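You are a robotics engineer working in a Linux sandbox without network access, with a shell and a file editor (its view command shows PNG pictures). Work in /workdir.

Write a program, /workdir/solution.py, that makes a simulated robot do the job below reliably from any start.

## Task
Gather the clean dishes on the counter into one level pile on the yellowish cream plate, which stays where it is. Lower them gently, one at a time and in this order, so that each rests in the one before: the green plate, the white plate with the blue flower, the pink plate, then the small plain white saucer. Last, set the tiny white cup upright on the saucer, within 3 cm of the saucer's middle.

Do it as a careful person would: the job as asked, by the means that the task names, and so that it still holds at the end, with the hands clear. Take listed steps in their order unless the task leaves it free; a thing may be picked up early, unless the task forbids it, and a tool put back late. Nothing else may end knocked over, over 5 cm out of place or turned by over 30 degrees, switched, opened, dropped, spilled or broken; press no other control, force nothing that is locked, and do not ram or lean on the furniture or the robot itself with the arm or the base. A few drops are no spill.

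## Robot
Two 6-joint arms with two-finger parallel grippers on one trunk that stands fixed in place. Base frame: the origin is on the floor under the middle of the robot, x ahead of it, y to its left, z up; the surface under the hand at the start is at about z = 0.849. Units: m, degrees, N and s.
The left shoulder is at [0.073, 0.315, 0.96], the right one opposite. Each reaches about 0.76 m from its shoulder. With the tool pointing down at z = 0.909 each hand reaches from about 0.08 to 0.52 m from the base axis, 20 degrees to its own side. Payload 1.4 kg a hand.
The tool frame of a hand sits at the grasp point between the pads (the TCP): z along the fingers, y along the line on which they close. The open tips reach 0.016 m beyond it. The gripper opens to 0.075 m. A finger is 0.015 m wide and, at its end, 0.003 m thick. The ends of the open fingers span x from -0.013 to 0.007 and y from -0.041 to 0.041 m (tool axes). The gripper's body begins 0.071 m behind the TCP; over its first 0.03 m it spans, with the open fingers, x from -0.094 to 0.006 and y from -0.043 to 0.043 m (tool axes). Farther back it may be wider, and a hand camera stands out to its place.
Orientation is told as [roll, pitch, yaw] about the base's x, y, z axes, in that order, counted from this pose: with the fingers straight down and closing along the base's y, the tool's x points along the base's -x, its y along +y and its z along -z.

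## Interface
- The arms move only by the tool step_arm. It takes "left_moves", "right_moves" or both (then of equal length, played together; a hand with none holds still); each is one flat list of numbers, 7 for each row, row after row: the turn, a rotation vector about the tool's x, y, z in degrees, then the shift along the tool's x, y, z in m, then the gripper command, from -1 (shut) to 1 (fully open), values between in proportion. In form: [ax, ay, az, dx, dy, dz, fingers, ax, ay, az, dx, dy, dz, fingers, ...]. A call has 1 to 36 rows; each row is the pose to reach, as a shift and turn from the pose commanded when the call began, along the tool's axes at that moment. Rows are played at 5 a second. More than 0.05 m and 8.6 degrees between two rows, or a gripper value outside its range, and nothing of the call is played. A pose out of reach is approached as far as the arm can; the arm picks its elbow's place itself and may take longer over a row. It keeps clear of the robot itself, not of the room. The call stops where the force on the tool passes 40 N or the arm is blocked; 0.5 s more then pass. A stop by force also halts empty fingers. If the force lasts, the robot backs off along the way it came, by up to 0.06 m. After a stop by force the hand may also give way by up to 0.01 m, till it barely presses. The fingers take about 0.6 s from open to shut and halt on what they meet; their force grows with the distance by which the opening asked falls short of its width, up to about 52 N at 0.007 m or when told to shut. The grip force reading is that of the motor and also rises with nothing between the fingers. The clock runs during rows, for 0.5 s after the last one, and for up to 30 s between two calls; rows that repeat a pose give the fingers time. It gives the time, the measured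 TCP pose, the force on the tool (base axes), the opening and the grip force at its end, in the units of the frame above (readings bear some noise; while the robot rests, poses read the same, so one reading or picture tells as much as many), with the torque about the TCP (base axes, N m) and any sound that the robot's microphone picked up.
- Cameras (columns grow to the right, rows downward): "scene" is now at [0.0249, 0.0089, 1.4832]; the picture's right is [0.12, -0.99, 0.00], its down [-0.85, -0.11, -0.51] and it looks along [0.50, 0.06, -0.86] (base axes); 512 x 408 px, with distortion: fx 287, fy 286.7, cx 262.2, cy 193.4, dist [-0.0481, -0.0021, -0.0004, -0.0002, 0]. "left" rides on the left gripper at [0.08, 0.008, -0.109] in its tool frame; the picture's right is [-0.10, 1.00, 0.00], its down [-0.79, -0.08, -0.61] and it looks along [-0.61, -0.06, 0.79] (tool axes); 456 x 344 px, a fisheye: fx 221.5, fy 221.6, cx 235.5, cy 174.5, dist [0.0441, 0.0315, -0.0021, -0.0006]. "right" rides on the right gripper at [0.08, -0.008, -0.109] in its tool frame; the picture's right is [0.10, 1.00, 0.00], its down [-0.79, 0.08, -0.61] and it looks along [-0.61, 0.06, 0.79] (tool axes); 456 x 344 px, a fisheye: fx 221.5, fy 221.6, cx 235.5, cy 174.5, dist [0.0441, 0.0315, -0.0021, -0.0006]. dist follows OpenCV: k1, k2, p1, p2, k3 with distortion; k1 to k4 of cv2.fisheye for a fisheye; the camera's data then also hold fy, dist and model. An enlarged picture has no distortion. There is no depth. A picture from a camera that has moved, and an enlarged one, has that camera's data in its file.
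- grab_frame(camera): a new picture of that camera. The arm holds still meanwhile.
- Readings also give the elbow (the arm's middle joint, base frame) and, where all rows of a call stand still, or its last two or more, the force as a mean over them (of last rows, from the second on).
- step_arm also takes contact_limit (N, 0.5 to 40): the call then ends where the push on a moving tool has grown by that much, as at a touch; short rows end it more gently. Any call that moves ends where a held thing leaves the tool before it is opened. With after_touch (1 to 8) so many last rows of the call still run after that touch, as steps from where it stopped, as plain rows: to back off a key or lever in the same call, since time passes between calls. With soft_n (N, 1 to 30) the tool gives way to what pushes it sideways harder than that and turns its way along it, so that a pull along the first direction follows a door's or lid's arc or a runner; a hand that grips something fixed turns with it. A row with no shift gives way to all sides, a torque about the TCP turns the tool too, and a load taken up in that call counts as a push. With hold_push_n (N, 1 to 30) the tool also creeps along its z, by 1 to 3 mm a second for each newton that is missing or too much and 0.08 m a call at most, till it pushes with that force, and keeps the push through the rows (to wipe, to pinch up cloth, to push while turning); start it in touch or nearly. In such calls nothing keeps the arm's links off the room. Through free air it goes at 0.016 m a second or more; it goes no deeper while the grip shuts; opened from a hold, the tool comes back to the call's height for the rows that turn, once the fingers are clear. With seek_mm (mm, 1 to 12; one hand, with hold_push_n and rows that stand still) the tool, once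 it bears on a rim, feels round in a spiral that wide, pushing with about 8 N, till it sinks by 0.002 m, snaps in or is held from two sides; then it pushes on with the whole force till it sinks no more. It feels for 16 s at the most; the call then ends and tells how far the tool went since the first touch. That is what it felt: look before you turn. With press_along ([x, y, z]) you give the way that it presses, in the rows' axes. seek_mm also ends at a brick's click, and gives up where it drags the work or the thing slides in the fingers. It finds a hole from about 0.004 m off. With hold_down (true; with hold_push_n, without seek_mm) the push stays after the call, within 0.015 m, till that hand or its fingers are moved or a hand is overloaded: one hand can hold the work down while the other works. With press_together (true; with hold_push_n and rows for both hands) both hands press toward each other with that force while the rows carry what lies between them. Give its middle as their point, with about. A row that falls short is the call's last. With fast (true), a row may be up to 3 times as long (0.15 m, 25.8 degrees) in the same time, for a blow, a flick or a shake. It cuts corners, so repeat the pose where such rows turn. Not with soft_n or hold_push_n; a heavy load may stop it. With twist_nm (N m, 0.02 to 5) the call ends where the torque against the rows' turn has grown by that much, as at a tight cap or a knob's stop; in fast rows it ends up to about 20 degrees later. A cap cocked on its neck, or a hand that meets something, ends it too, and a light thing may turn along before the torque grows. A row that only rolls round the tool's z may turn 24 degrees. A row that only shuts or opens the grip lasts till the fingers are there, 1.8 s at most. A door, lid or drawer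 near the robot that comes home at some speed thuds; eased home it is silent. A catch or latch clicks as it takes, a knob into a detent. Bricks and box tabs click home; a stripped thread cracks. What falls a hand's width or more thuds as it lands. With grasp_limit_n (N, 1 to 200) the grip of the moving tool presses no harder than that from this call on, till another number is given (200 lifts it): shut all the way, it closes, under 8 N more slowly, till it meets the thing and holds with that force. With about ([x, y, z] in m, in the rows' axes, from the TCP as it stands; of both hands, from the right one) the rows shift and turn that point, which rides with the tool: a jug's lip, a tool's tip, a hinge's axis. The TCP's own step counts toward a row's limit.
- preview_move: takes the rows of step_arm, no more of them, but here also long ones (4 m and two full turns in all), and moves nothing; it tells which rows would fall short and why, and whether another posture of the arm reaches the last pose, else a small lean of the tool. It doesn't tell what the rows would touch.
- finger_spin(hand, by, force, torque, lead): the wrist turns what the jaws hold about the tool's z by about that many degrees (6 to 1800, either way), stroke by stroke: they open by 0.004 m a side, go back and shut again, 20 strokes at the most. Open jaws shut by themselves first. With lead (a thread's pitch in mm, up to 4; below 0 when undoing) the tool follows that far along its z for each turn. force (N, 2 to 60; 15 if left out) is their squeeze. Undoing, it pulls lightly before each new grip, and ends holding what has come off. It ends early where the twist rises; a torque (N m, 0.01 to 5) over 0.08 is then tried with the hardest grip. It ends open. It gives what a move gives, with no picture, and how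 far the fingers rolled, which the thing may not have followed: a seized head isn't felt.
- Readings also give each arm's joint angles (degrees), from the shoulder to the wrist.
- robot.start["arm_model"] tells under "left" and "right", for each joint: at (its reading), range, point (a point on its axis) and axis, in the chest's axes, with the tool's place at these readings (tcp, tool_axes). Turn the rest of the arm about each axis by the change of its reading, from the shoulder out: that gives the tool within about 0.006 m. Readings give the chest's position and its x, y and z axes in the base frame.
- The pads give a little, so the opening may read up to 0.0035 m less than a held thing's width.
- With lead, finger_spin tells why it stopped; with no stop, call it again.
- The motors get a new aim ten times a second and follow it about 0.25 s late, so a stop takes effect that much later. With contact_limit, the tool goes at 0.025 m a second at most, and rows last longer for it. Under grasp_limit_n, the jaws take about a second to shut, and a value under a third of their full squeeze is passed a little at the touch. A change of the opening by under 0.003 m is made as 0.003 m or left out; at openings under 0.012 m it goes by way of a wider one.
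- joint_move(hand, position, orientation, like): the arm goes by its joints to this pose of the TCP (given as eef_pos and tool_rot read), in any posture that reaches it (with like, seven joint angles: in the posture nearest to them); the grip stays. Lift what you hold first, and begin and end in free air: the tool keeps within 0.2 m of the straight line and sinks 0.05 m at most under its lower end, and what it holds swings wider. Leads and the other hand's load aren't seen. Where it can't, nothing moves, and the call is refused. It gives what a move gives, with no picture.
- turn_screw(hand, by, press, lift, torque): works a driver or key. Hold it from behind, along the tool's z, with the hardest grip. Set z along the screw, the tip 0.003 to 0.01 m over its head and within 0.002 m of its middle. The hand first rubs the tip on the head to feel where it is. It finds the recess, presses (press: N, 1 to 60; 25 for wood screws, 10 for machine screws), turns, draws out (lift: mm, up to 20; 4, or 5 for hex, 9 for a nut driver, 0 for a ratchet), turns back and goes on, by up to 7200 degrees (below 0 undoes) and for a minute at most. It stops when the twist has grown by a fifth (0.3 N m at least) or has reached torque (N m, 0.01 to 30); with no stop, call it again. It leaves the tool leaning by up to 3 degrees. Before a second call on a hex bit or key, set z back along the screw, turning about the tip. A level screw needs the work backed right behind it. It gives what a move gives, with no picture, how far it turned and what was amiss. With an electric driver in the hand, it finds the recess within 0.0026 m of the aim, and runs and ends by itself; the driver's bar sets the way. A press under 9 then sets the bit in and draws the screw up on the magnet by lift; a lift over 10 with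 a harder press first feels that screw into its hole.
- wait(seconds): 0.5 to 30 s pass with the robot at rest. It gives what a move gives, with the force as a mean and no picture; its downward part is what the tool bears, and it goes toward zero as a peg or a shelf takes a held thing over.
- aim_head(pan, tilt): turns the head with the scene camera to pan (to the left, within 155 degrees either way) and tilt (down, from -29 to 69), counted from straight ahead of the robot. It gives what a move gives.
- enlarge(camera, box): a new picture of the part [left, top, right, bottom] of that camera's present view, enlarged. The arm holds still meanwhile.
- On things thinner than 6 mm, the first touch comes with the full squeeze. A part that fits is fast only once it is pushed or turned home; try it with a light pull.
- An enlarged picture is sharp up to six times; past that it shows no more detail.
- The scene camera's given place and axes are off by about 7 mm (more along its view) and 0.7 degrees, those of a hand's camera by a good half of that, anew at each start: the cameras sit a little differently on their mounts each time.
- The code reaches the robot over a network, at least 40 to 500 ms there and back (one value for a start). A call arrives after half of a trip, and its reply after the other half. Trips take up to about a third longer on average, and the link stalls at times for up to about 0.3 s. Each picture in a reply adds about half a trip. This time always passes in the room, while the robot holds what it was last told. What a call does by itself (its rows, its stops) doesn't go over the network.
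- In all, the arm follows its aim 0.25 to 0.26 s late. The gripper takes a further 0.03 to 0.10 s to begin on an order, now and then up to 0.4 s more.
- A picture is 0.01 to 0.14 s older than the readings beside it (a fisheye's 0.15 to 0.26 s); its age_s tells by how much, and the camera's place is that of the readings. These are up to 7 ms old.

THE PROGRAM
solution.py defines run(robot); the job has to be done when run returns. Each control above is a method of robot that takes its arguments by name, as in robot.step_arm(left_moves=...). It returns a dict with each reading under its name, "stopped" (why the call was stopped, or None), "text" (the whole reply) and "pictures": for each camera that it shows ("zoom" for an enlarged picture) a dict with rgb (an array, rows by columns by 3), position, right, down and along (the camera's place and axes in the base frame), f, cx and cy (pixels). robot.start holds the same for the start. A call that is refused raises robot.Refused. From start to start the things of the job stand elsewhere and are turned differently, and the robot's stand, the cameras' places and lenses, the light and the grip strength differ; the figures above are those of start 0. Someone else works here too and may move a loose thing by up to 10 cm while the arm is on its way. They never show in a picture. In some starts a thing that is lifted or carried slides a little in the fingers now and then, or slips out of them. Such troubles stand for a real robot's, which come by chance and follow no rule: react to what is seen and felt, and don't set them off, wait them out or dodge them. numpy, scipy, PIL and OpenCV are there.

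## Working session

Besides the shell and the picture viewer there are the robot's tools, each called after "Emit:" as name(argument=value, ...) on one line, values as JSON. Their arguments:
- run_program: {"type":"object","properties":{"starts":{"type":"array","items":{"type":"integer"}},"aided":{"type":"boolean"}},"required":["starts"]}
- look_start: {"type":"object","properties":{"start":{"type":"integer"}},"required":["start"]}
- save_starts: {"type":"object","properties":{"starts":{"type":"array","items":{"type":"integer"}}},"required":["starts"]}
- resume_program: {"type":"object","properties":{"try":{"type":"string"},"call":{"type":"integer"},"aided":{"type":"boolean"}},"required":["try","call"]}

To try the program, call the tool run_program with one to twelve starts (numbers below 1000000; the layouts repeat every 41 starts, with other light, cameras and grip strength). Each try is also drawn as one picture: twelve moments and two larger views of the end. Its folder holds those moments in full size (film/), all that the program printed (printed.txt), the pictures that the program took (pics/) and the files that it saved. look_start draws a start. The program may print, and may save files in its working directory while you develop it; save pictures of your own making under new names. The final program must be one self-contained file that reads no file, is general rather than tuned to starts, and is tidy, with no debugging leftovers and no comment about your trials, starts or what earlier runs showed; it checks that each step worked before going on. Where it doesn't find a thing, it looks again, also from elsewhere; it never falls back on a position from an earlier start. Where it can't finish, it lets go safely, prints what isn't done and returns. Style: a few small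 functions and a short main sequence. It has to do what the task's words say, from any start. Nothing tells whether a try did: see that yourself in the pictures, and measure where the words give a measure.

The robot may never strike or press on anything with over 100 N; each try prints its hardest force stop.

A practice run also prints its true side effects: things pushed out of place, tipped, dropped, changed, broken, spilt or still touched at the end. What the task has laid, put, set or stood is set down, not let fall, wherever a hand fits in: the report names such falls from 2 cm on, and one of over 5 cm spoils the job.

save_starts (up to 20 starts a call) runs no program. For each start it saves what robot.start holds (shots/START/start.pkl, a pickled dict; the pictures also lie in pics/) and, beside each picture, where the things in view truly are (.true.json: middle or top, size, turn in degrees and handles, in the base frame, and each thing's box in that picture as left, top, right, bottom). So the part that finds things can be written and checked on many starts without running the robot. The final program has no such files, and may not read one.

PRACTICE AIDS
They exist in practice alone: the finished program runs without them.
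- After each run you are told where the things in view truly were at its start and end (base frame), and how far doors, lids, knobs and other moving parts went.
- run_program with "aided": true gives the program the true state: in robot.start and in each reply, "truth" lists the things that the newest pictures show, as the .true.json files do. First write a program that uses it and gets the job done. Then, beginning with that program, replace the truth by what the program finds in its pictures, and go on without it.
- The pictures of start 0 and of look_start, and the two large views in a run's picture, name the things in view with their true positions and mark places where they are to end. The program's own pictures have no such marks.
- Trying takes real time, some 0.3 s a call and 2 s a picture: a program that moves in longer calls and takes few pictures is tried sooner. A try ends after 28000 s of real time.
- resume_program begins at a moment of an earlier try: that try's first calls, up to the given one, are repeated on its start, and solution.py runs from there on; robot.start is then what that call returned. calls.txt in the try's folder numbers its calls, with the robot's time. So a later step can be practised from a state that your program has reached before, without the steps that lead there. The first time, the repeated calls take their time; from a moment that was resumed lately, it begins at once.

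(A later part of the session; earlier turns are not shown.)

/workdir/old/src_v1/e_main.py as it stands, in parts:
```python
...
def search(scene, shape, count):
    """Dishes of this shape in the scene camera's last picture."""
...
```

Emit:
run_program(starts=[331,332,333,335,338,339,340,341,342,343,346,347])

```text
start 331: the program ran to its end; ended at 261 s after 262 calls; force stops 0; side effects: none; picture: runs/032_start331/film.png
truly, at the start (base frame, m): melamine plate middle [0.46, 0.4, 0.861], turned 0.0 degrees; melamine plate middle [0.416, 0.136, 0.861], turned 13.0 degrees; melamine plate middle [0.545, -0.123, 0.861], turned -83.0 degrees; melamine plate middle [0.532, -0.345, 0.861], turned 0.0 degrees; lime saucer middle [0.663, 0.373, 0.861], turned 97.0 degrees; custard cup middle [0.586, 0.127, 0.861], turned -4.0 degrees; hot water pot switch middle [0.605, -0.542, 0.879], turned to -10.0 degrees (shut -10.0, open 10.0); hot water pot middle [0.68, -0.56, 0.974], turned -90.0 degrees
truly, at the end (base frame, m): melamine plate middle [0.415, 0.137, 0.866], turned -37.0 degrees; melamine plate middle [0.417, 0.135, 0.861], turned 13.0 degrees; melamine plate middle [0.416, 0.136, 0.872], turned -54.0 degrees; melamine plate middle [0.42, 0.136, 0.878], turned 37.0 degrees; lime saucer middle [0.419, 0.135, 0.883], turned 59.0 degrees; custard cup middle [0.417, 0.133, 0.886], turned 24.0 degrees; water jug middle [0.461, -0.764, 0.934], turned 140.0 degrees; hot water pot switch middle [0.605, -0.542, 0.879], turned to -10.0 degrees (shut -10.0, open 10.0)
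truly, parts that move: hot water pot switch turns from -10 (shut) to 10 (open) degrees: -10 at the start, -10 to -10 on the way, -10 at the end; hot water pot lid turns from 0 (shut) to 80 (open) degrees: -0 at the start, -0 to -0 on the way, -0 at the end; hot water pump plate slides from 0 (shut) to 22 (open) mm: -0 at the start, -0 to -0 on the way, -0 at the end; narrow cupboard door turns from 0 (shut) to 105 (open) degrees: 0 at the start, 0 to 0 on the way, 0 at the end
Done: the dishes are piled and the cup stands on the saucer.

start 332: the program ran to its end; ended at 417 s after 300 calls; force stops 0; side effects: none; picture: runs/032_start332/film.png
truly, at the start (base frame, m): melamine plate middle [0.422, 0.431, 0.861], turned 100.0 degrees; melamine plate middle [0.422, 0.146, 0.861], turned 41.0 degrees; melamine plate middle [0.428, -0.113, 0.861], turned -87.0 degrees; melamine plate middle [0.46, -0.33, 0.861], turned 0.0 degrees; lime saucer middle [0.689, 0.339, 0.861], turned -75.0 degrees; custard cup middle [0.766, 0.091, 0.861], turned 87.0 degrees; hot water pot switch middle [0.605, -0.542, 0.879], turned to -10.0 degrees (shut -10.0, open 10.0)
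truly, at the end (base frame, m): melamine plate middle [0.421, 0.147, 0.866], turned 61.0 degrees; melamine plate middle [0.422, 0.146, 0.861], turned 41.0 degrees; melamine plate middle [0.421, 0.147, 0.872], turned -38.0 degrees; melamine plate middle [0.42, 0.147, 0.877], turned 28.0 degrees; lime saucer middle [0.419, 0.143, 0.882], turned -106.0 degrees; custard cup middle [0.42, 0.144, 0.885], turned 64.0 degrees; water jug middle [0.461, -0.764, 0.934], turned 140.0 degrees; hot water pot switch middle [0.605, -0.542, 0.879], turned to -10.0 degrees (shut -10.0, open 10.0)
truly, parts that move: hot water pot switch turns from -10 (shut) to 10 (open) degrees: -10 at the start, -10 to -10 on the way, -10 at the end; narrow cupboard door turns from 0 (shut) to 105 (open) degrees: 0 at the start, 0 to 0 on the way, 0 at the end; hot water pot lid turns from 0 (shut) to 80 (open) degrees: -0 at the start, -0 to -0 on the way, -0 at the end; hot water pump plate slides from 0 (shut) to 22 (open) mm: -0 at the start, -0 to -0 on the way, -0 at the end
The cup: a dish is not where it was
Done: the dishes are piled and the cup stands on the saucer.

start 333: the program ran to its end; ended at 260 s after 282 calls; force stops 0; side effects: none; picture: runs/032_start333/film.png
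truly, at the start (base frame, m): melamine plate middle [0.48, 0.415, 0.861], turned -139.0 degrees; melamine plate middle [0.474, 0.071, 0.861], turned 94.0 degrees; melamine plate middle [0.508, -0.18, 0.861], turned -96.0 degrees; melamine plate middle [0.499, -0.419, 0.861], turned -171.0 degrees; lime saucer middle [0.722, 0.252, 0.861], turned -13.0 degrees; custard cup middle [0.683, -0.045, 0.861], turned -98.0 degrees; hot water pot switch middle [0.605, -0.642, 0.879], turned to -10.0 degrees (shut -10.0, open 10.0); drainer cover middle [0.589, 0.828, 1.071], turned to -0.0 degrees (shut 0.0, open 112.0)
truly, at the end (base frame, m): melamine plate middle [0.474, 0.071, 0.866], turned -160.0 degrees; melamine plate middle [0.474, 0.071, 0.861], turned 94.0 degrees; melamine plate middle [0.475, 0.072, 0.871], turned -88.0 degrees; melamine plate middle [0.476, 0.075, 0.876], turned -132.0 degrees; lime saucer middle [0.477, 0.075, 0.881], turned -36.0 degrees; custard cup middle [0.478, 0.076, 0.885], turned -90.0 degrees; hot water pot switch middle [0.605, -0.642, 0.879], turned to -10.0 degrees (shut -10.0, open 10.0); water jug middle [0.461, -0.864, 0.934], turned 140.0 degrees; drainer cover middle [0.589, 0.828, 1.071], turned to -0.0 degrees (shut 0.0, open 112.0)
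truly, parts that move: hot water pot switch turns from -10 (shut) to 10 (open) degrees: -10 at the start, -10 to -10 on the way, -10 at the end; drainer cover turns from 0 (shut) to 112 (open) degrees: -0 at the start, -0 to -0 on the way, -0 at the end; hot water pot lid turns from 0 (shut) to 80 (open) degrees: -0 at the start, -0 to -0 on the way, -0 at the end; hot water pump plate slides from 0 (shut) to 22 (open) mm: -0 at the start, -0 to -0 on the way, -0 at the end
The saucer: a dish is not where it was
Done: the dishes are piled and the cup stands on the saucer.

start 335: the program ran to its end; ended at 285 s after 261 calls; force stops 0; side effects: none; picture: runs/032_start335/film.png
truly, at the start (base frame, m): melamine plate middle [0.485, 0.383, 0.861], turned 90.0 degrees; melamine plate middle [0.389, 0.135, 0.861], turned -100.0 degrees; melamine plate middle [0.462, -0.176, 0.861], turned -34.0 degrees; melamine plate middle [0.484, -0.431, 0.861], turned 90.0 degrees; lime saucer middle [0.706, 0.25, 0.861], turned 64.0 degrees; custard cup middle [0.693, -0.025, 0.861], turned 166.0 degrees; hot water pot switch middle [0.605, -0.642, 0.879], turned to -10.0 degrees (shut -10.0, open 10.0); drainer cover middle [0.589, 0.828, 1.071], turned to -0.0 degrees (shut 0.0, open 112.0)
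truly, at the end (base frame, m): melamine plate middle [0.388, 0.134, 0.866], turned 48.0 degrees; melamine plate middle [0.389, 0.135, 0.861], turned -100.0 degrees; melamine plate middle [0.388, 0.132, 0.871], turned 33.0 degrees; melamine plate middle [0.388, 0.135, 0.876], turned 136.0 degrees; lime saucer middle [0.39, 0.134, 0.881], turned 10.0 degrees; custard cup middle [0.393, 0.133, 0.885], turned -167.0 degrees; hot water pot switch middle [0.605, -0.642, 0.879], turned to -10.0 degrees (shut -10.0, open 10.0); water jug middle [0.461, -0.864, 0.934], turned 140.0 degrees; drainer cover middle [0.589, 0.828, 1.071], turned to -0.0 degrees (shut 0.0, open 112.0)
truly, parts that move: hot water pot switch turns from -10 (shut) to 10 (open) degrees: -10 at the start, -10 to -10 on the way, -10 at the end; drainer cover turns from 0 (shut) to 112 (open) degrees: -0 at the start, -0 to -0 on the way, -0 at the end; hot water pot lid turns from 0 (shut) to 80 (open) degrees: -0 at the start, -0 to -0 on the way, -0 at the end; hot water pump plate slides from 0 (shut) to 22 (open) mm: -0 at the start, -0 to -0 on the way, -0 at the end
Done: the dishes are piled and the cup stands on the saucer.

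start 338: the program ran to its end; ended at 344 s after 277 calls; force stops 0; side effects: none; picture: runs/032_start338/film.png
truly, at the start (base frame, m): melamine plate middle [0.408, 0.581, 0.861], turned -50.0 degrees; melamine plate middle [0.449, 0.284, 0.861], turned -172.0 degrees; melamine plate middle [0.513, -0.006, 0.861], turned -6.0 degrees; melamine plate middle [0.43, -0.257, 0.861], turned -179.0 degrees; lime saucer middle [0.692, 0.441, 0.861], turned 48.0 degrees; custard cup middle [0.786, 0.15, 0.861], turned 101.0 degrees; hot water pot switch middle [0.605, -0.442, 0.879], turned to -10.0 degrees (shut -10.0, open 10.0); water jug middle [0.461, -0.664, 0.934], turned 140.0 degrees; hot water pot middle [0.68, -0.46, 0.974], turned -90.0 degrees
truly, at the end (base frame, m): melamine plate middle [0.448, 0.287, 0.866], turned -104.0 degrees; melamine plate middle [0.448, 0.285, 0.861], turned -172.0 degrees; melamine plate middle [0.447, 0.287, 0.871], turned -15.0 degrees; melamine plate middle [0.445, 0.284, 0.877], turned -177.0 degrees; lime saucer middle [0.448, 0.285, 0.882], turned 53.0 degrees; custard cup middle [0.449, 0.287, 0.885], turned 109.0 degrees; water jug middle [0.461, -0.664, 0.934], turned 140.0 degrees; mango piece middle [0.444, -0.834, 0.865], turned -90.0 degrees; hot water pot switch middle [0.605, -0.442, 0.879], turned to -10.0 degrees (shut -10.0, open 10.0); mango piece middle [0.476, -0.834, 0.865], turned -76.0 degrees; mango dish middle [0.46, -0.85, 0.862], turned -90.0 degrees; mango piece middle [0.444, -0.866, 0.865], turned -83.0 degrees; mango piece middle [0.476, -0.866, 0.865], turned -69.0 degrees; hot water pot middle [0.68, -0.46, 0.974], turned -90.0 degrees
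truly, parts that move: hot water pot switch turns from -10 (shut) to 10 (open) degrees: -10 at the start, -10 to -10 on the way, -10 at the end; narrow cupboard door turns from 0 (shut) to 105 (open) degrees: 0 at the start, 0 to 0 on the way, 0 at the end; pot cupboard left door turns from 0 (shut) to 105 (open) degrees: 0 at the start, 0 to 0 on the way, 0 at the end
The saucer: a dish is not where it was
Done: the dishes are piled and the cup stands on the saucer.

start 339: the program ran to its end; ended at 252 s after 267 calls; force stops 0; side effects: none; picture: runs/032_start339/film.png
truly, at the start (base frame, m): melamine plate middle [0.571, 0.354, 0.861], turned -91.0 degrees; melamine plate middle [0.416, 0.077, 0.861], turned -177.0 degrees; melamine plate middle [0.391, -0.165, 0.861], turned 1.0 degrees; melamine plate middle [0.496, -0.42, 0.861], turned -83.0 degrees; lime saucer middle [0.752, 0.13, 0.861], turned 91.0 degrees; custard cup middle [0.625, -0.168, 0.861], turned -174.0 degrees; drainer cover middle [0.589, 0.828, 1.071], turned to -0.0 degrees (shut 0.0, open 112.0)
truly, at the end (base frame, m): melamine plate middle [0.416, 0.079, 0.866], turned -145.0 degrees; melamine plate middle [0.416, 0.077, 0.861], turned -177.0 degrees; melamine plate middle [0.416, 0.079, 0.871], turned -3.0 degrees; melamine plate middle [0.417, 0.078, 0.876], turned -41.0 degrees; lime saucer middle [0.42, 0.078, 0.881], turned 73.0 degrees; custard cup middle [0.415, 0.078, 0.884], turned -149.0 degrees; hot water pot switch middle [0.605, -0.642, 0.879], turned to -10.0 degrees (shut -10.0, open 10.0); water jug middle [0.461, -0.864, 0.934], turned 140.0 degrees; drainer cover middle [0.589, 0.828, 1.071], turned to -0.0 degrees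 (shut 0.0, open 112.0)
truly, parts that move: drainer cover turns from 0 (shut) to 112 (open) degrees: -0 at the start, -0 to -0 on the way, -0 at the end; hot water pot switch turns from -10 (shut) to 10 (open) degrees: -10 at the start, -10 to -10 on the way, -10 at the end; hot water pot lid turns from 0 (shut) to 80 (open) degrees: -0 at the start, -0 to -0 on the way, -0 at the end; hot water pump plate slides from 0 (shut) to 22 (open) mm: -0 at the start, -0 to -0 on the way, -0 at the end
Done: the dishes are piled and the cup stands on the saucer.

start 340: the program ran to its end; ended at 314 s after 265 calls; force stops 0; side effects: none; picture: runs/032_start340/film.png
truly, at the start (base frame, m): melamine plate middle [0.496, 0.418, 0.861], turned 2.0 degrees; melamine plate middle [0.413, 0.058, 0.861], turned 68.0 degrees; melamine plate middle [0.46, -0.2, 0.861], turned 0.0 degrees; melamine plate middle [0.424, -0.449, 0.861], turned -83.0 degrees; lime saucer middle [0.708, 0.177, 0.861], turned 118.0 degrees; custard cup middle [0.711, -0.044, 0.861], turned -151.0 degrees; drainer cover middle [0.589, 0.828, 1.071], turned to -0.0 degrees (shut 0.0, open 112.0)
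truly, at the end (base frame, m): melamine plate middle [0.413, 0.058, 0.866], turned -42.0 degrees; melamine plate middle [0.413, 0.058, 0.861], turned 68.0 degrees; melamine plate middle [0.414, 0.059, 0.871], turned 65.0 degrees; melamine plate middle [0.414, 0.057, 0.876], turned -43.0 degrees; lime saucer middle [0.414, 0.053, 0.881], turned 103.0 degrees; custard cup middle [0.414, 0.055, 0.884], turned -138.0 degrees; hot water pot switch middle [0.605, -0.642, 0.879], turned to -10.0 degrees (shut -10.0, open 10.0); water jug middle [0.461, -0.864, 0.934], turned 140.0 degrees; drainer cover middle [0.589, 0.828, 1.071], turned to -0.0 degrees (shut 0.0, open 112.0)
truly, parts that move: drainer cover turns from 0 (shut) to 112 (open) degrees: -0 at the start, -0 to -0 on the way, -0 at the end; hot water pot switch turns from -10 (shut) to 10 (open) degrees: -10 at the start, -10 to -10 on the way, -10 at the end; hot water pot lid turns from 0 (shut) to 80 (open) degrees: -0 at the start, -0 to -0 on the way, -0 at the end; hot water pump plate slides from 0 (shut) to 22 (open) mm: -0 at the start, -0 to -0 on the way, -0 at the end
Done: the dishes are piled and the cup stands on the saucer.

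start 341: the program ran to its end; ended at 331 s after 347 calls; force stops 0; side effects: none; picture: runs/032_start341/film.png
truly, at the start (base frame, m): melamine plate middle [0.451, 0.444, 0.861], turned -82.0 degrees; melamine plate middle [0.413, 0.153, 0.861], turned -41.0 degrees; melamine plate middle [0.46, -0.1, 0.861], turned 0.0 degrees; melamine plate middle [0.44, -0.322, 0.861], turned -2.0 degrees; lime saucer middle [0.657, 0.38, 0.861], turned -176.0 degrees; custard cup middle [0.776, -0.032, 0.861], turned 145.0 degrees; hot water pot switch middle [0.605, -0.542, 0.879], turned to -10.0 degrees (shut -10.0, open 10.0); hot water pot middle [0.68, -0.56, 0.974], turned -90.0 degrees
truly, at the end (base frame, m): melamine plate middle [0.413, 0.155, 0.866], turned -130.0 degrees; melamine plate middle [0.413, 0.153, 0.861], turned -41.0 degrees; melamine plate middle [0.414, 0.155, 0.871], turned 49.0 degrees; melamine plate middle [0.412, 0.154, 0.876], turned 10.0 degrees; lime saucer middle [0.416, 0.155, 0.881], turned 125.0 degrees; custard cup middle [0.413, 0.154, 0.885], turned 160.0 degrees; water jug middle [0.461, -0.764, 0.934], turned 140.0 degrees; hot water pot switch middle [0.605, -0.542, 0.879], turned to -10.0 degrees (shut -10.0, open 10.0)
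truly, parts that move: hot water pot switch turns from -10 (shut) to 10 (open) degrees: -10 at the start, -10 to -10 on the way, -10 at the end; hot water pot lid turns from 0 (shut) to 80 (open) degrees: -0 at the start, -0 to -0 on the way, -0 at the end; hot water pump plate slides from 0 (shut) to 22 (open) mm: -0 at the start, -0 to -0 on the way, -0 at the end; pot cupboard left door turns from 0 (shut) to 105 (open) degrees: 0 at the start, 0 to 0 on the way, 0 at the end
The cup: a dish is not where it was
The cup: no hand reaches it
Done: the dishes are piled and the cup stands on the saucer.

start 342: the program ran to its end; ended at 250 s after 267 calls; force stops 0; side effects: none; picture: runs/032_start342/film.png
truly, at the start (base frame, m): melamine plate middle [0.441, 0.435, 0.861], turned 56.0 degrees; melamine plate middle [0.408, 0.145, 0.861], turned 38.0 degrees; melamine plate middle [0.463, -0.113, 0.861], turned 89.0 degrees; melamine plate middle [0.46, -0.33, 0.861], turned 0.0 degrees; lime saucer middle [0.715, 0.25, 0.861], turned 87.0 degrees; custard cup middle [0.765, -0.001, 0.861], turned -29.0 degrees; hot water pot switch middle [0.605, -0.542, 0.879], turned to -10.0 degrees (shut -10.0, open 10.0)
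truly, at the end (base frame, m): melamine plate middle [0.407, 0.146, 0.866], turned 14.0 degrees; melamine plate middle [0.408, 0.145, 0.861], turned 39.0 degrees; melamine plate middle [0.412, 0.147, 0.872], turned 141.0 degrees; melamine plate middle [0.412, 0.148, 0.877], turned 26.0 degrees; lime saucer middle [0.413, 0.148, 0.882], turned 38.0 degrees; custard cup middle [0.416, 0.149, 0.886], turned -20.0 degrees; water jug middle [0.461, -0.764, 0.934], turned 140.0 degrees; hot water pot switch middle [0.605, -0.542, 0.879], turned to -10.0 degrees (shut -10.0, open 10.0)
truly, parts that move: hot water pot switch turns from -10 (shut) to 10 (open) degrees: -10 at the start, -10 to -10 on the way, -10 at the end; hot water pot lid turns from 0 (shut) to 80 (open) degrees: -0 at the start, -0 to -0 on the way, -0 at the end; hot water pump plate slides from 0 (shut) to 22 (open) mm: -0 at the start, -0 to -0 on the way, -0 at the end
Done: the dishes are piled and the cup stands on the saucer.

start 343: the program ran to its end; ended at 363 s after 298 calls; force stops 0; side effects: none; picture: runs/032_start343/film.png
truly, at the start (base frame, m): melamine plate middle [0.458, 0.41, 0.861], turned 157.0 degrees; melamine plate middle [0.434, 0.045, 0.861], turned -9.0 degrees; melamine plate middle [0.513, -0.203, 0.861], turned -109.0 degrees; melamine plate middle [0.421, -0.464, 0.861], turned 81.0 degrees; lime saucer middle [0.71, 0.177, 0.861], turned -43.0 degrees; custard cup middle [0.78, -0.094, 0.861], turned 10.0 degrees; hot water pot switch middle [0.605, -0.642, 0.879], turned to -10.0 degrees (shut -10.0, open 10.0); drainer cover middle [0.589, 0.828, 1.071], turned to -0.0 degrees (shut 0.0, open 112.0)
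truly, at the end (base frame, m): melamine plate middle [0.434, 0.046, 0.866], turned 128.0 degrees; melamine plate middle [0.434, 0.045, 0.861], turned -9.0 degrees; melamine plate middle [0.434, 0.045, 0.871], turned -58.0 degrees; melamine plate middle [0.433, 0.044, 0.876], turned 124.0 degrees; lime saucer middle [0.436, 0.042, 0.881], turned -68.0 degrees; custard cup middle [0.437, 0.044, 0.884], turned 29.0 degrees; hot water pot switch middle [0.605, -0.642, 0.879], turned to -10.0 degrees (shut -10.0, open 10.0); water jug middle [0.461, -0.864, 0.934], turned 140.0 degrees; drainer cover middle [0.589, 0.828, 1.071], turned to -0.0 degrees (shut 0.0, open 112.0)
truly, parts that move: hot water pot switch turns from -10 (shut) to 10 (open) degrees: -10 at the start, -10 to -10 on the way, -10 at the end; drainer cover turns from 0 (shut) to 112 (open) degrees: -0 at the start, -0 to -0 on the way, -0 at the end; hot water pot lid turns from 0 (shut) to 80 (open) degrees: -0 at the start, -0 to -0 on the way, -0 at the end; hot water pump plate slides from 0 (shut) to 22 (open) mm: -0 at the start, -0 to -0 on the way, -0 at the end
The saucer: a dish is not where it was
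Done: the dishes are piled and the cup stands on the saucer.

start 346: the program ran to its end; ended at 236 s after 259 calls; force stops 0; side effects: none; picture: runs/032_start346/film.png
truly, at the start (base frame, m): melamine plate middle [0.475, 0.362, 0.861], turned 93.0 degrees; melamine plate middle [0.49, 0.11, 0.861], turned 94.0 degrees; melamine plate middle [0.451, -0.119, 0.861], turned 171.0 degrees; melamine plate middle [0.578, -0.377, 0.861], turned -98.0 degrees; lime saucer middle [0.737, 0.236, 0.861], turned 51.0 degrees; custard cup middle [0.71, 0.054, 0.861], turned -37.0 degrees; hot water pot switch middle [0.655, -0.592, 0.879], turned to -10.0 degrees (shut -10.0, open 10.0)
truly, at the end (base frame, m): melamine plate middle [0.49, 0.112, 0.866], turned 89.0 degrees; melamine plate middle [0.49, 0.11, 0.861], turned 94.0 degrees; melamine plate middle [0.49, 0.112, 0.871], turned -171.0 degrees; melamine plate middle [0.493, 0.109, 0.876], turned -46.0 degrees; lime saucer middle [0.486, 0.106, 0.881], turned 40.0 degrees; custard cup middle [0.489, 0.104, 0.885], turned -26.0 degrees; water jug middle [0.511, -0.814, 0.934], turned 140.0 degrees; hot water pot switch middle [0.655, -0.592, 0.879], turned to -10.0 degrees (shut -10.0, open 10.0)
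truly, parts that move: hot water pot switch turns from -10 (shut) to 10 (open) degrees: -10 at the start, -10 to -10 on the way, -10 at the end; hot water pot lid turns from 0 (shut) to 80 (open) degrees: -0 at the start, -0 to -0 on the way, -0 at the end; hot water pump plate slides from 0 (shut) to 22 (open) mm: -0 at the start, -0 to -0 on the way, -0 at the end
Done: the dishes are piled and the cup stands on the saucer.

start 347: the program ran to its end; ended at 314 s after 283 calls; force stops 0; side effects: none; picture: runs/032_start347/film.png
truly, at the start (base frame, m): melamine plate middle [0.431, 0.412, 0.861], turned 111.0 degrees; melamine plate middle [0.414, 0.166, 0.861], turned -5.0 degrees; melamine plate middle [0.421, -0.093, 0.861], turned 0.0 degrees; melamine plate middle [0.512, -0.338, 0.861], turned 173.0 degrees; lime saucer middle [0.697, 0.331, 0.861], turned 89.0 degrees; custard cup middle [0.797, 0.095, 0.861], turned 80.0 degrees; hot water pot switch middle [0.605, -0.542, 0.879], turned to -10.0 degrees (shut -10.0, open 10.0); hot water pot middle [0.68, -0.56, 0.974], turned -90.0 degrees
truly, at the end (base frame, m): melamine plate middle [0.409, 0.167, 0.866], turned 78.0 degrees; melamine plate middle [0.414, 0.166, 0.861], turned -5.0 degrees; melamine plate middle [0.408, 0.169, 0.872], turned -8.0 degrees; melamine plate middle [0.408, 0.168, 0.877], turned -151.0 degrees; lime saucer middle [0.41, 0.169, 0.882], turned 30.0 degrees; custard cup middle [0.407, 0.167, 0.885], turned 98.0 degrees; water jug middle [0.461, -0.764, 0.934], turned 140.0 degrees; hot water pot switch middle [0.605, -0.542, 0.879], turned to -10.0 degrees (shut -10.0, open 10.0)
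truly, parts that move: hot water pot switch turns from -10 (shut) to 10 (open) degrees: -10 at the start, -10 to -10 on the way, -10 at the end; hot water pot lid turns from 0 (shut) to 80 (open) degrees: -0 at the start, -0 to -0 on the way, -0 at the end; hot water pump plate slides from 0 (shut) to 22 (open) mm: -0 at the start, -0 to -0 on the way, -0 at the end; narrow cupboard door turns from 0 (shut) to 105 (open) degrees: 0 at the start, 0 to 0 on the way, 0 at the end
Done: the dishes are piled and the cup stands on the saucer.
```

```bash
cd /workdir; cat > t_ends.py <<'EOF'
import sys,glob,re
from PIL import Image, ImageDraw
runs=sorted(glob.glob('runs/%s_*'%sys.argv[1]))
W=Image.new('RGB',(4*300,((len(runs)+3)//4)*250))
for i,r in enumerate(runs):
    p=sorted(glob.glob(r+'/pics/*_zoom.png'),key=lambda s:int(re.search(r'(\d+)_zoom',s).group(1)))[-1]
    im=Image.open(p).convert('RGB'); im.thumbnail((300,250)); ImageDraw.Draw(im).text((4,4),r[9:],fill='yellow')
    W.paste(im,(i%4*300,i//4*250))
W.save('v/ends.png')
EOF
python3 t_ends.py 032
```

```text
(no output)
```

View /workdir/v/ends.png

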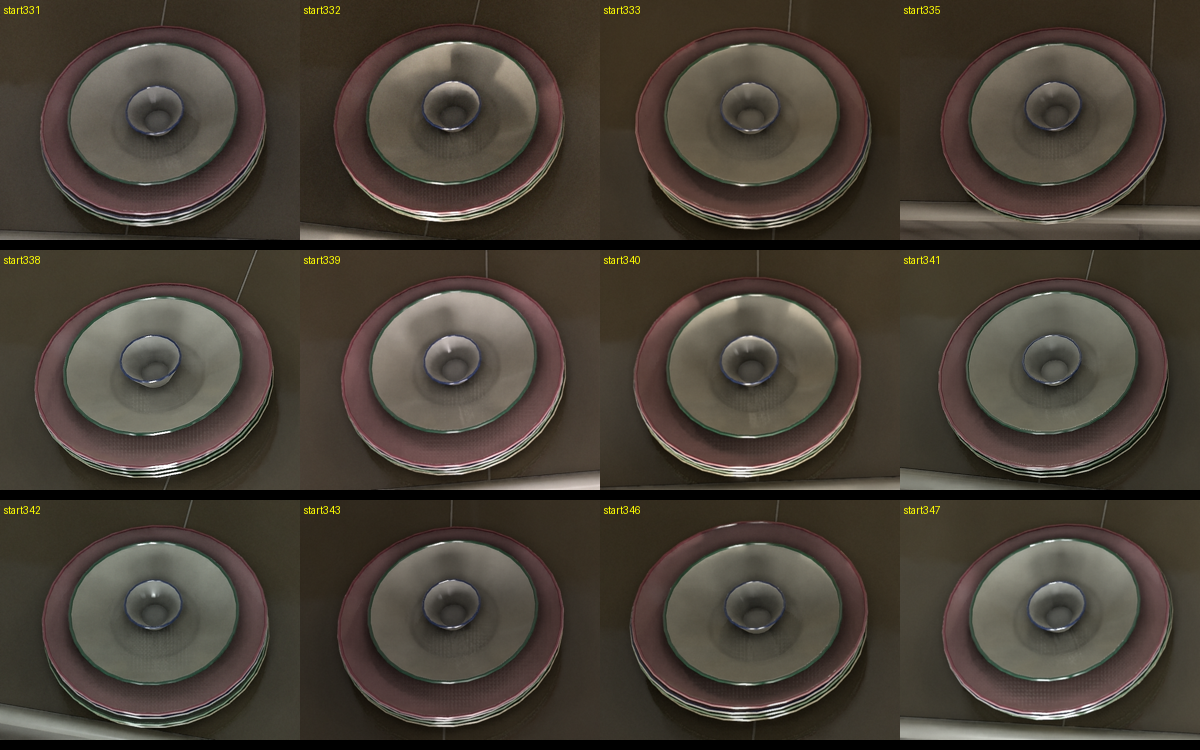

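View /workdir/runs/032_start341/film.png

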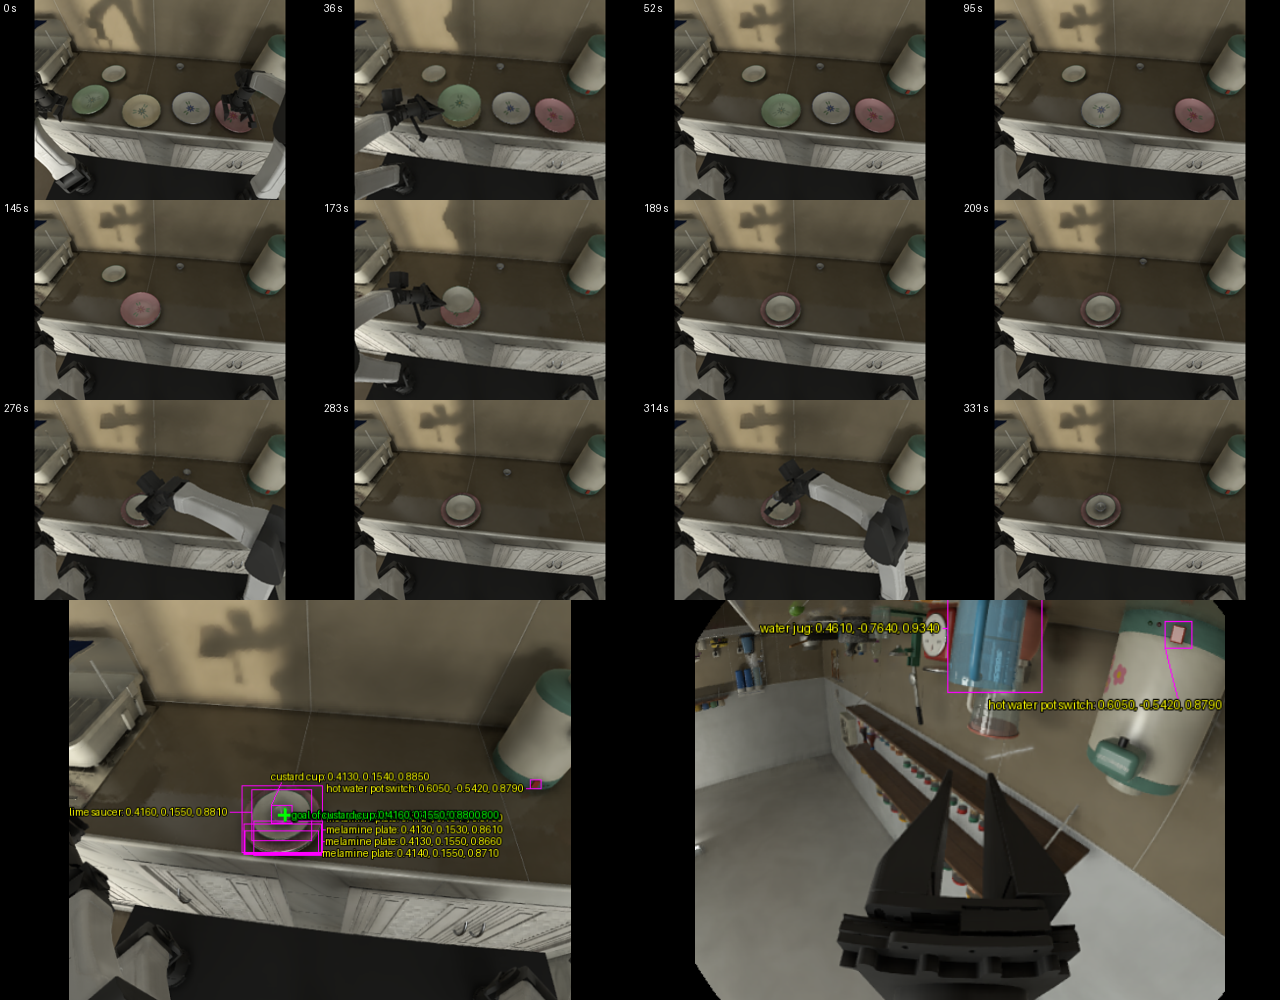

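Emit:
run_program(starts=[1,9,37])

```text
start 1: the simulator could not run this start; take another

start 9: the simulator could not run this start; take another

start 37: the simulator could not run this start; take another
```

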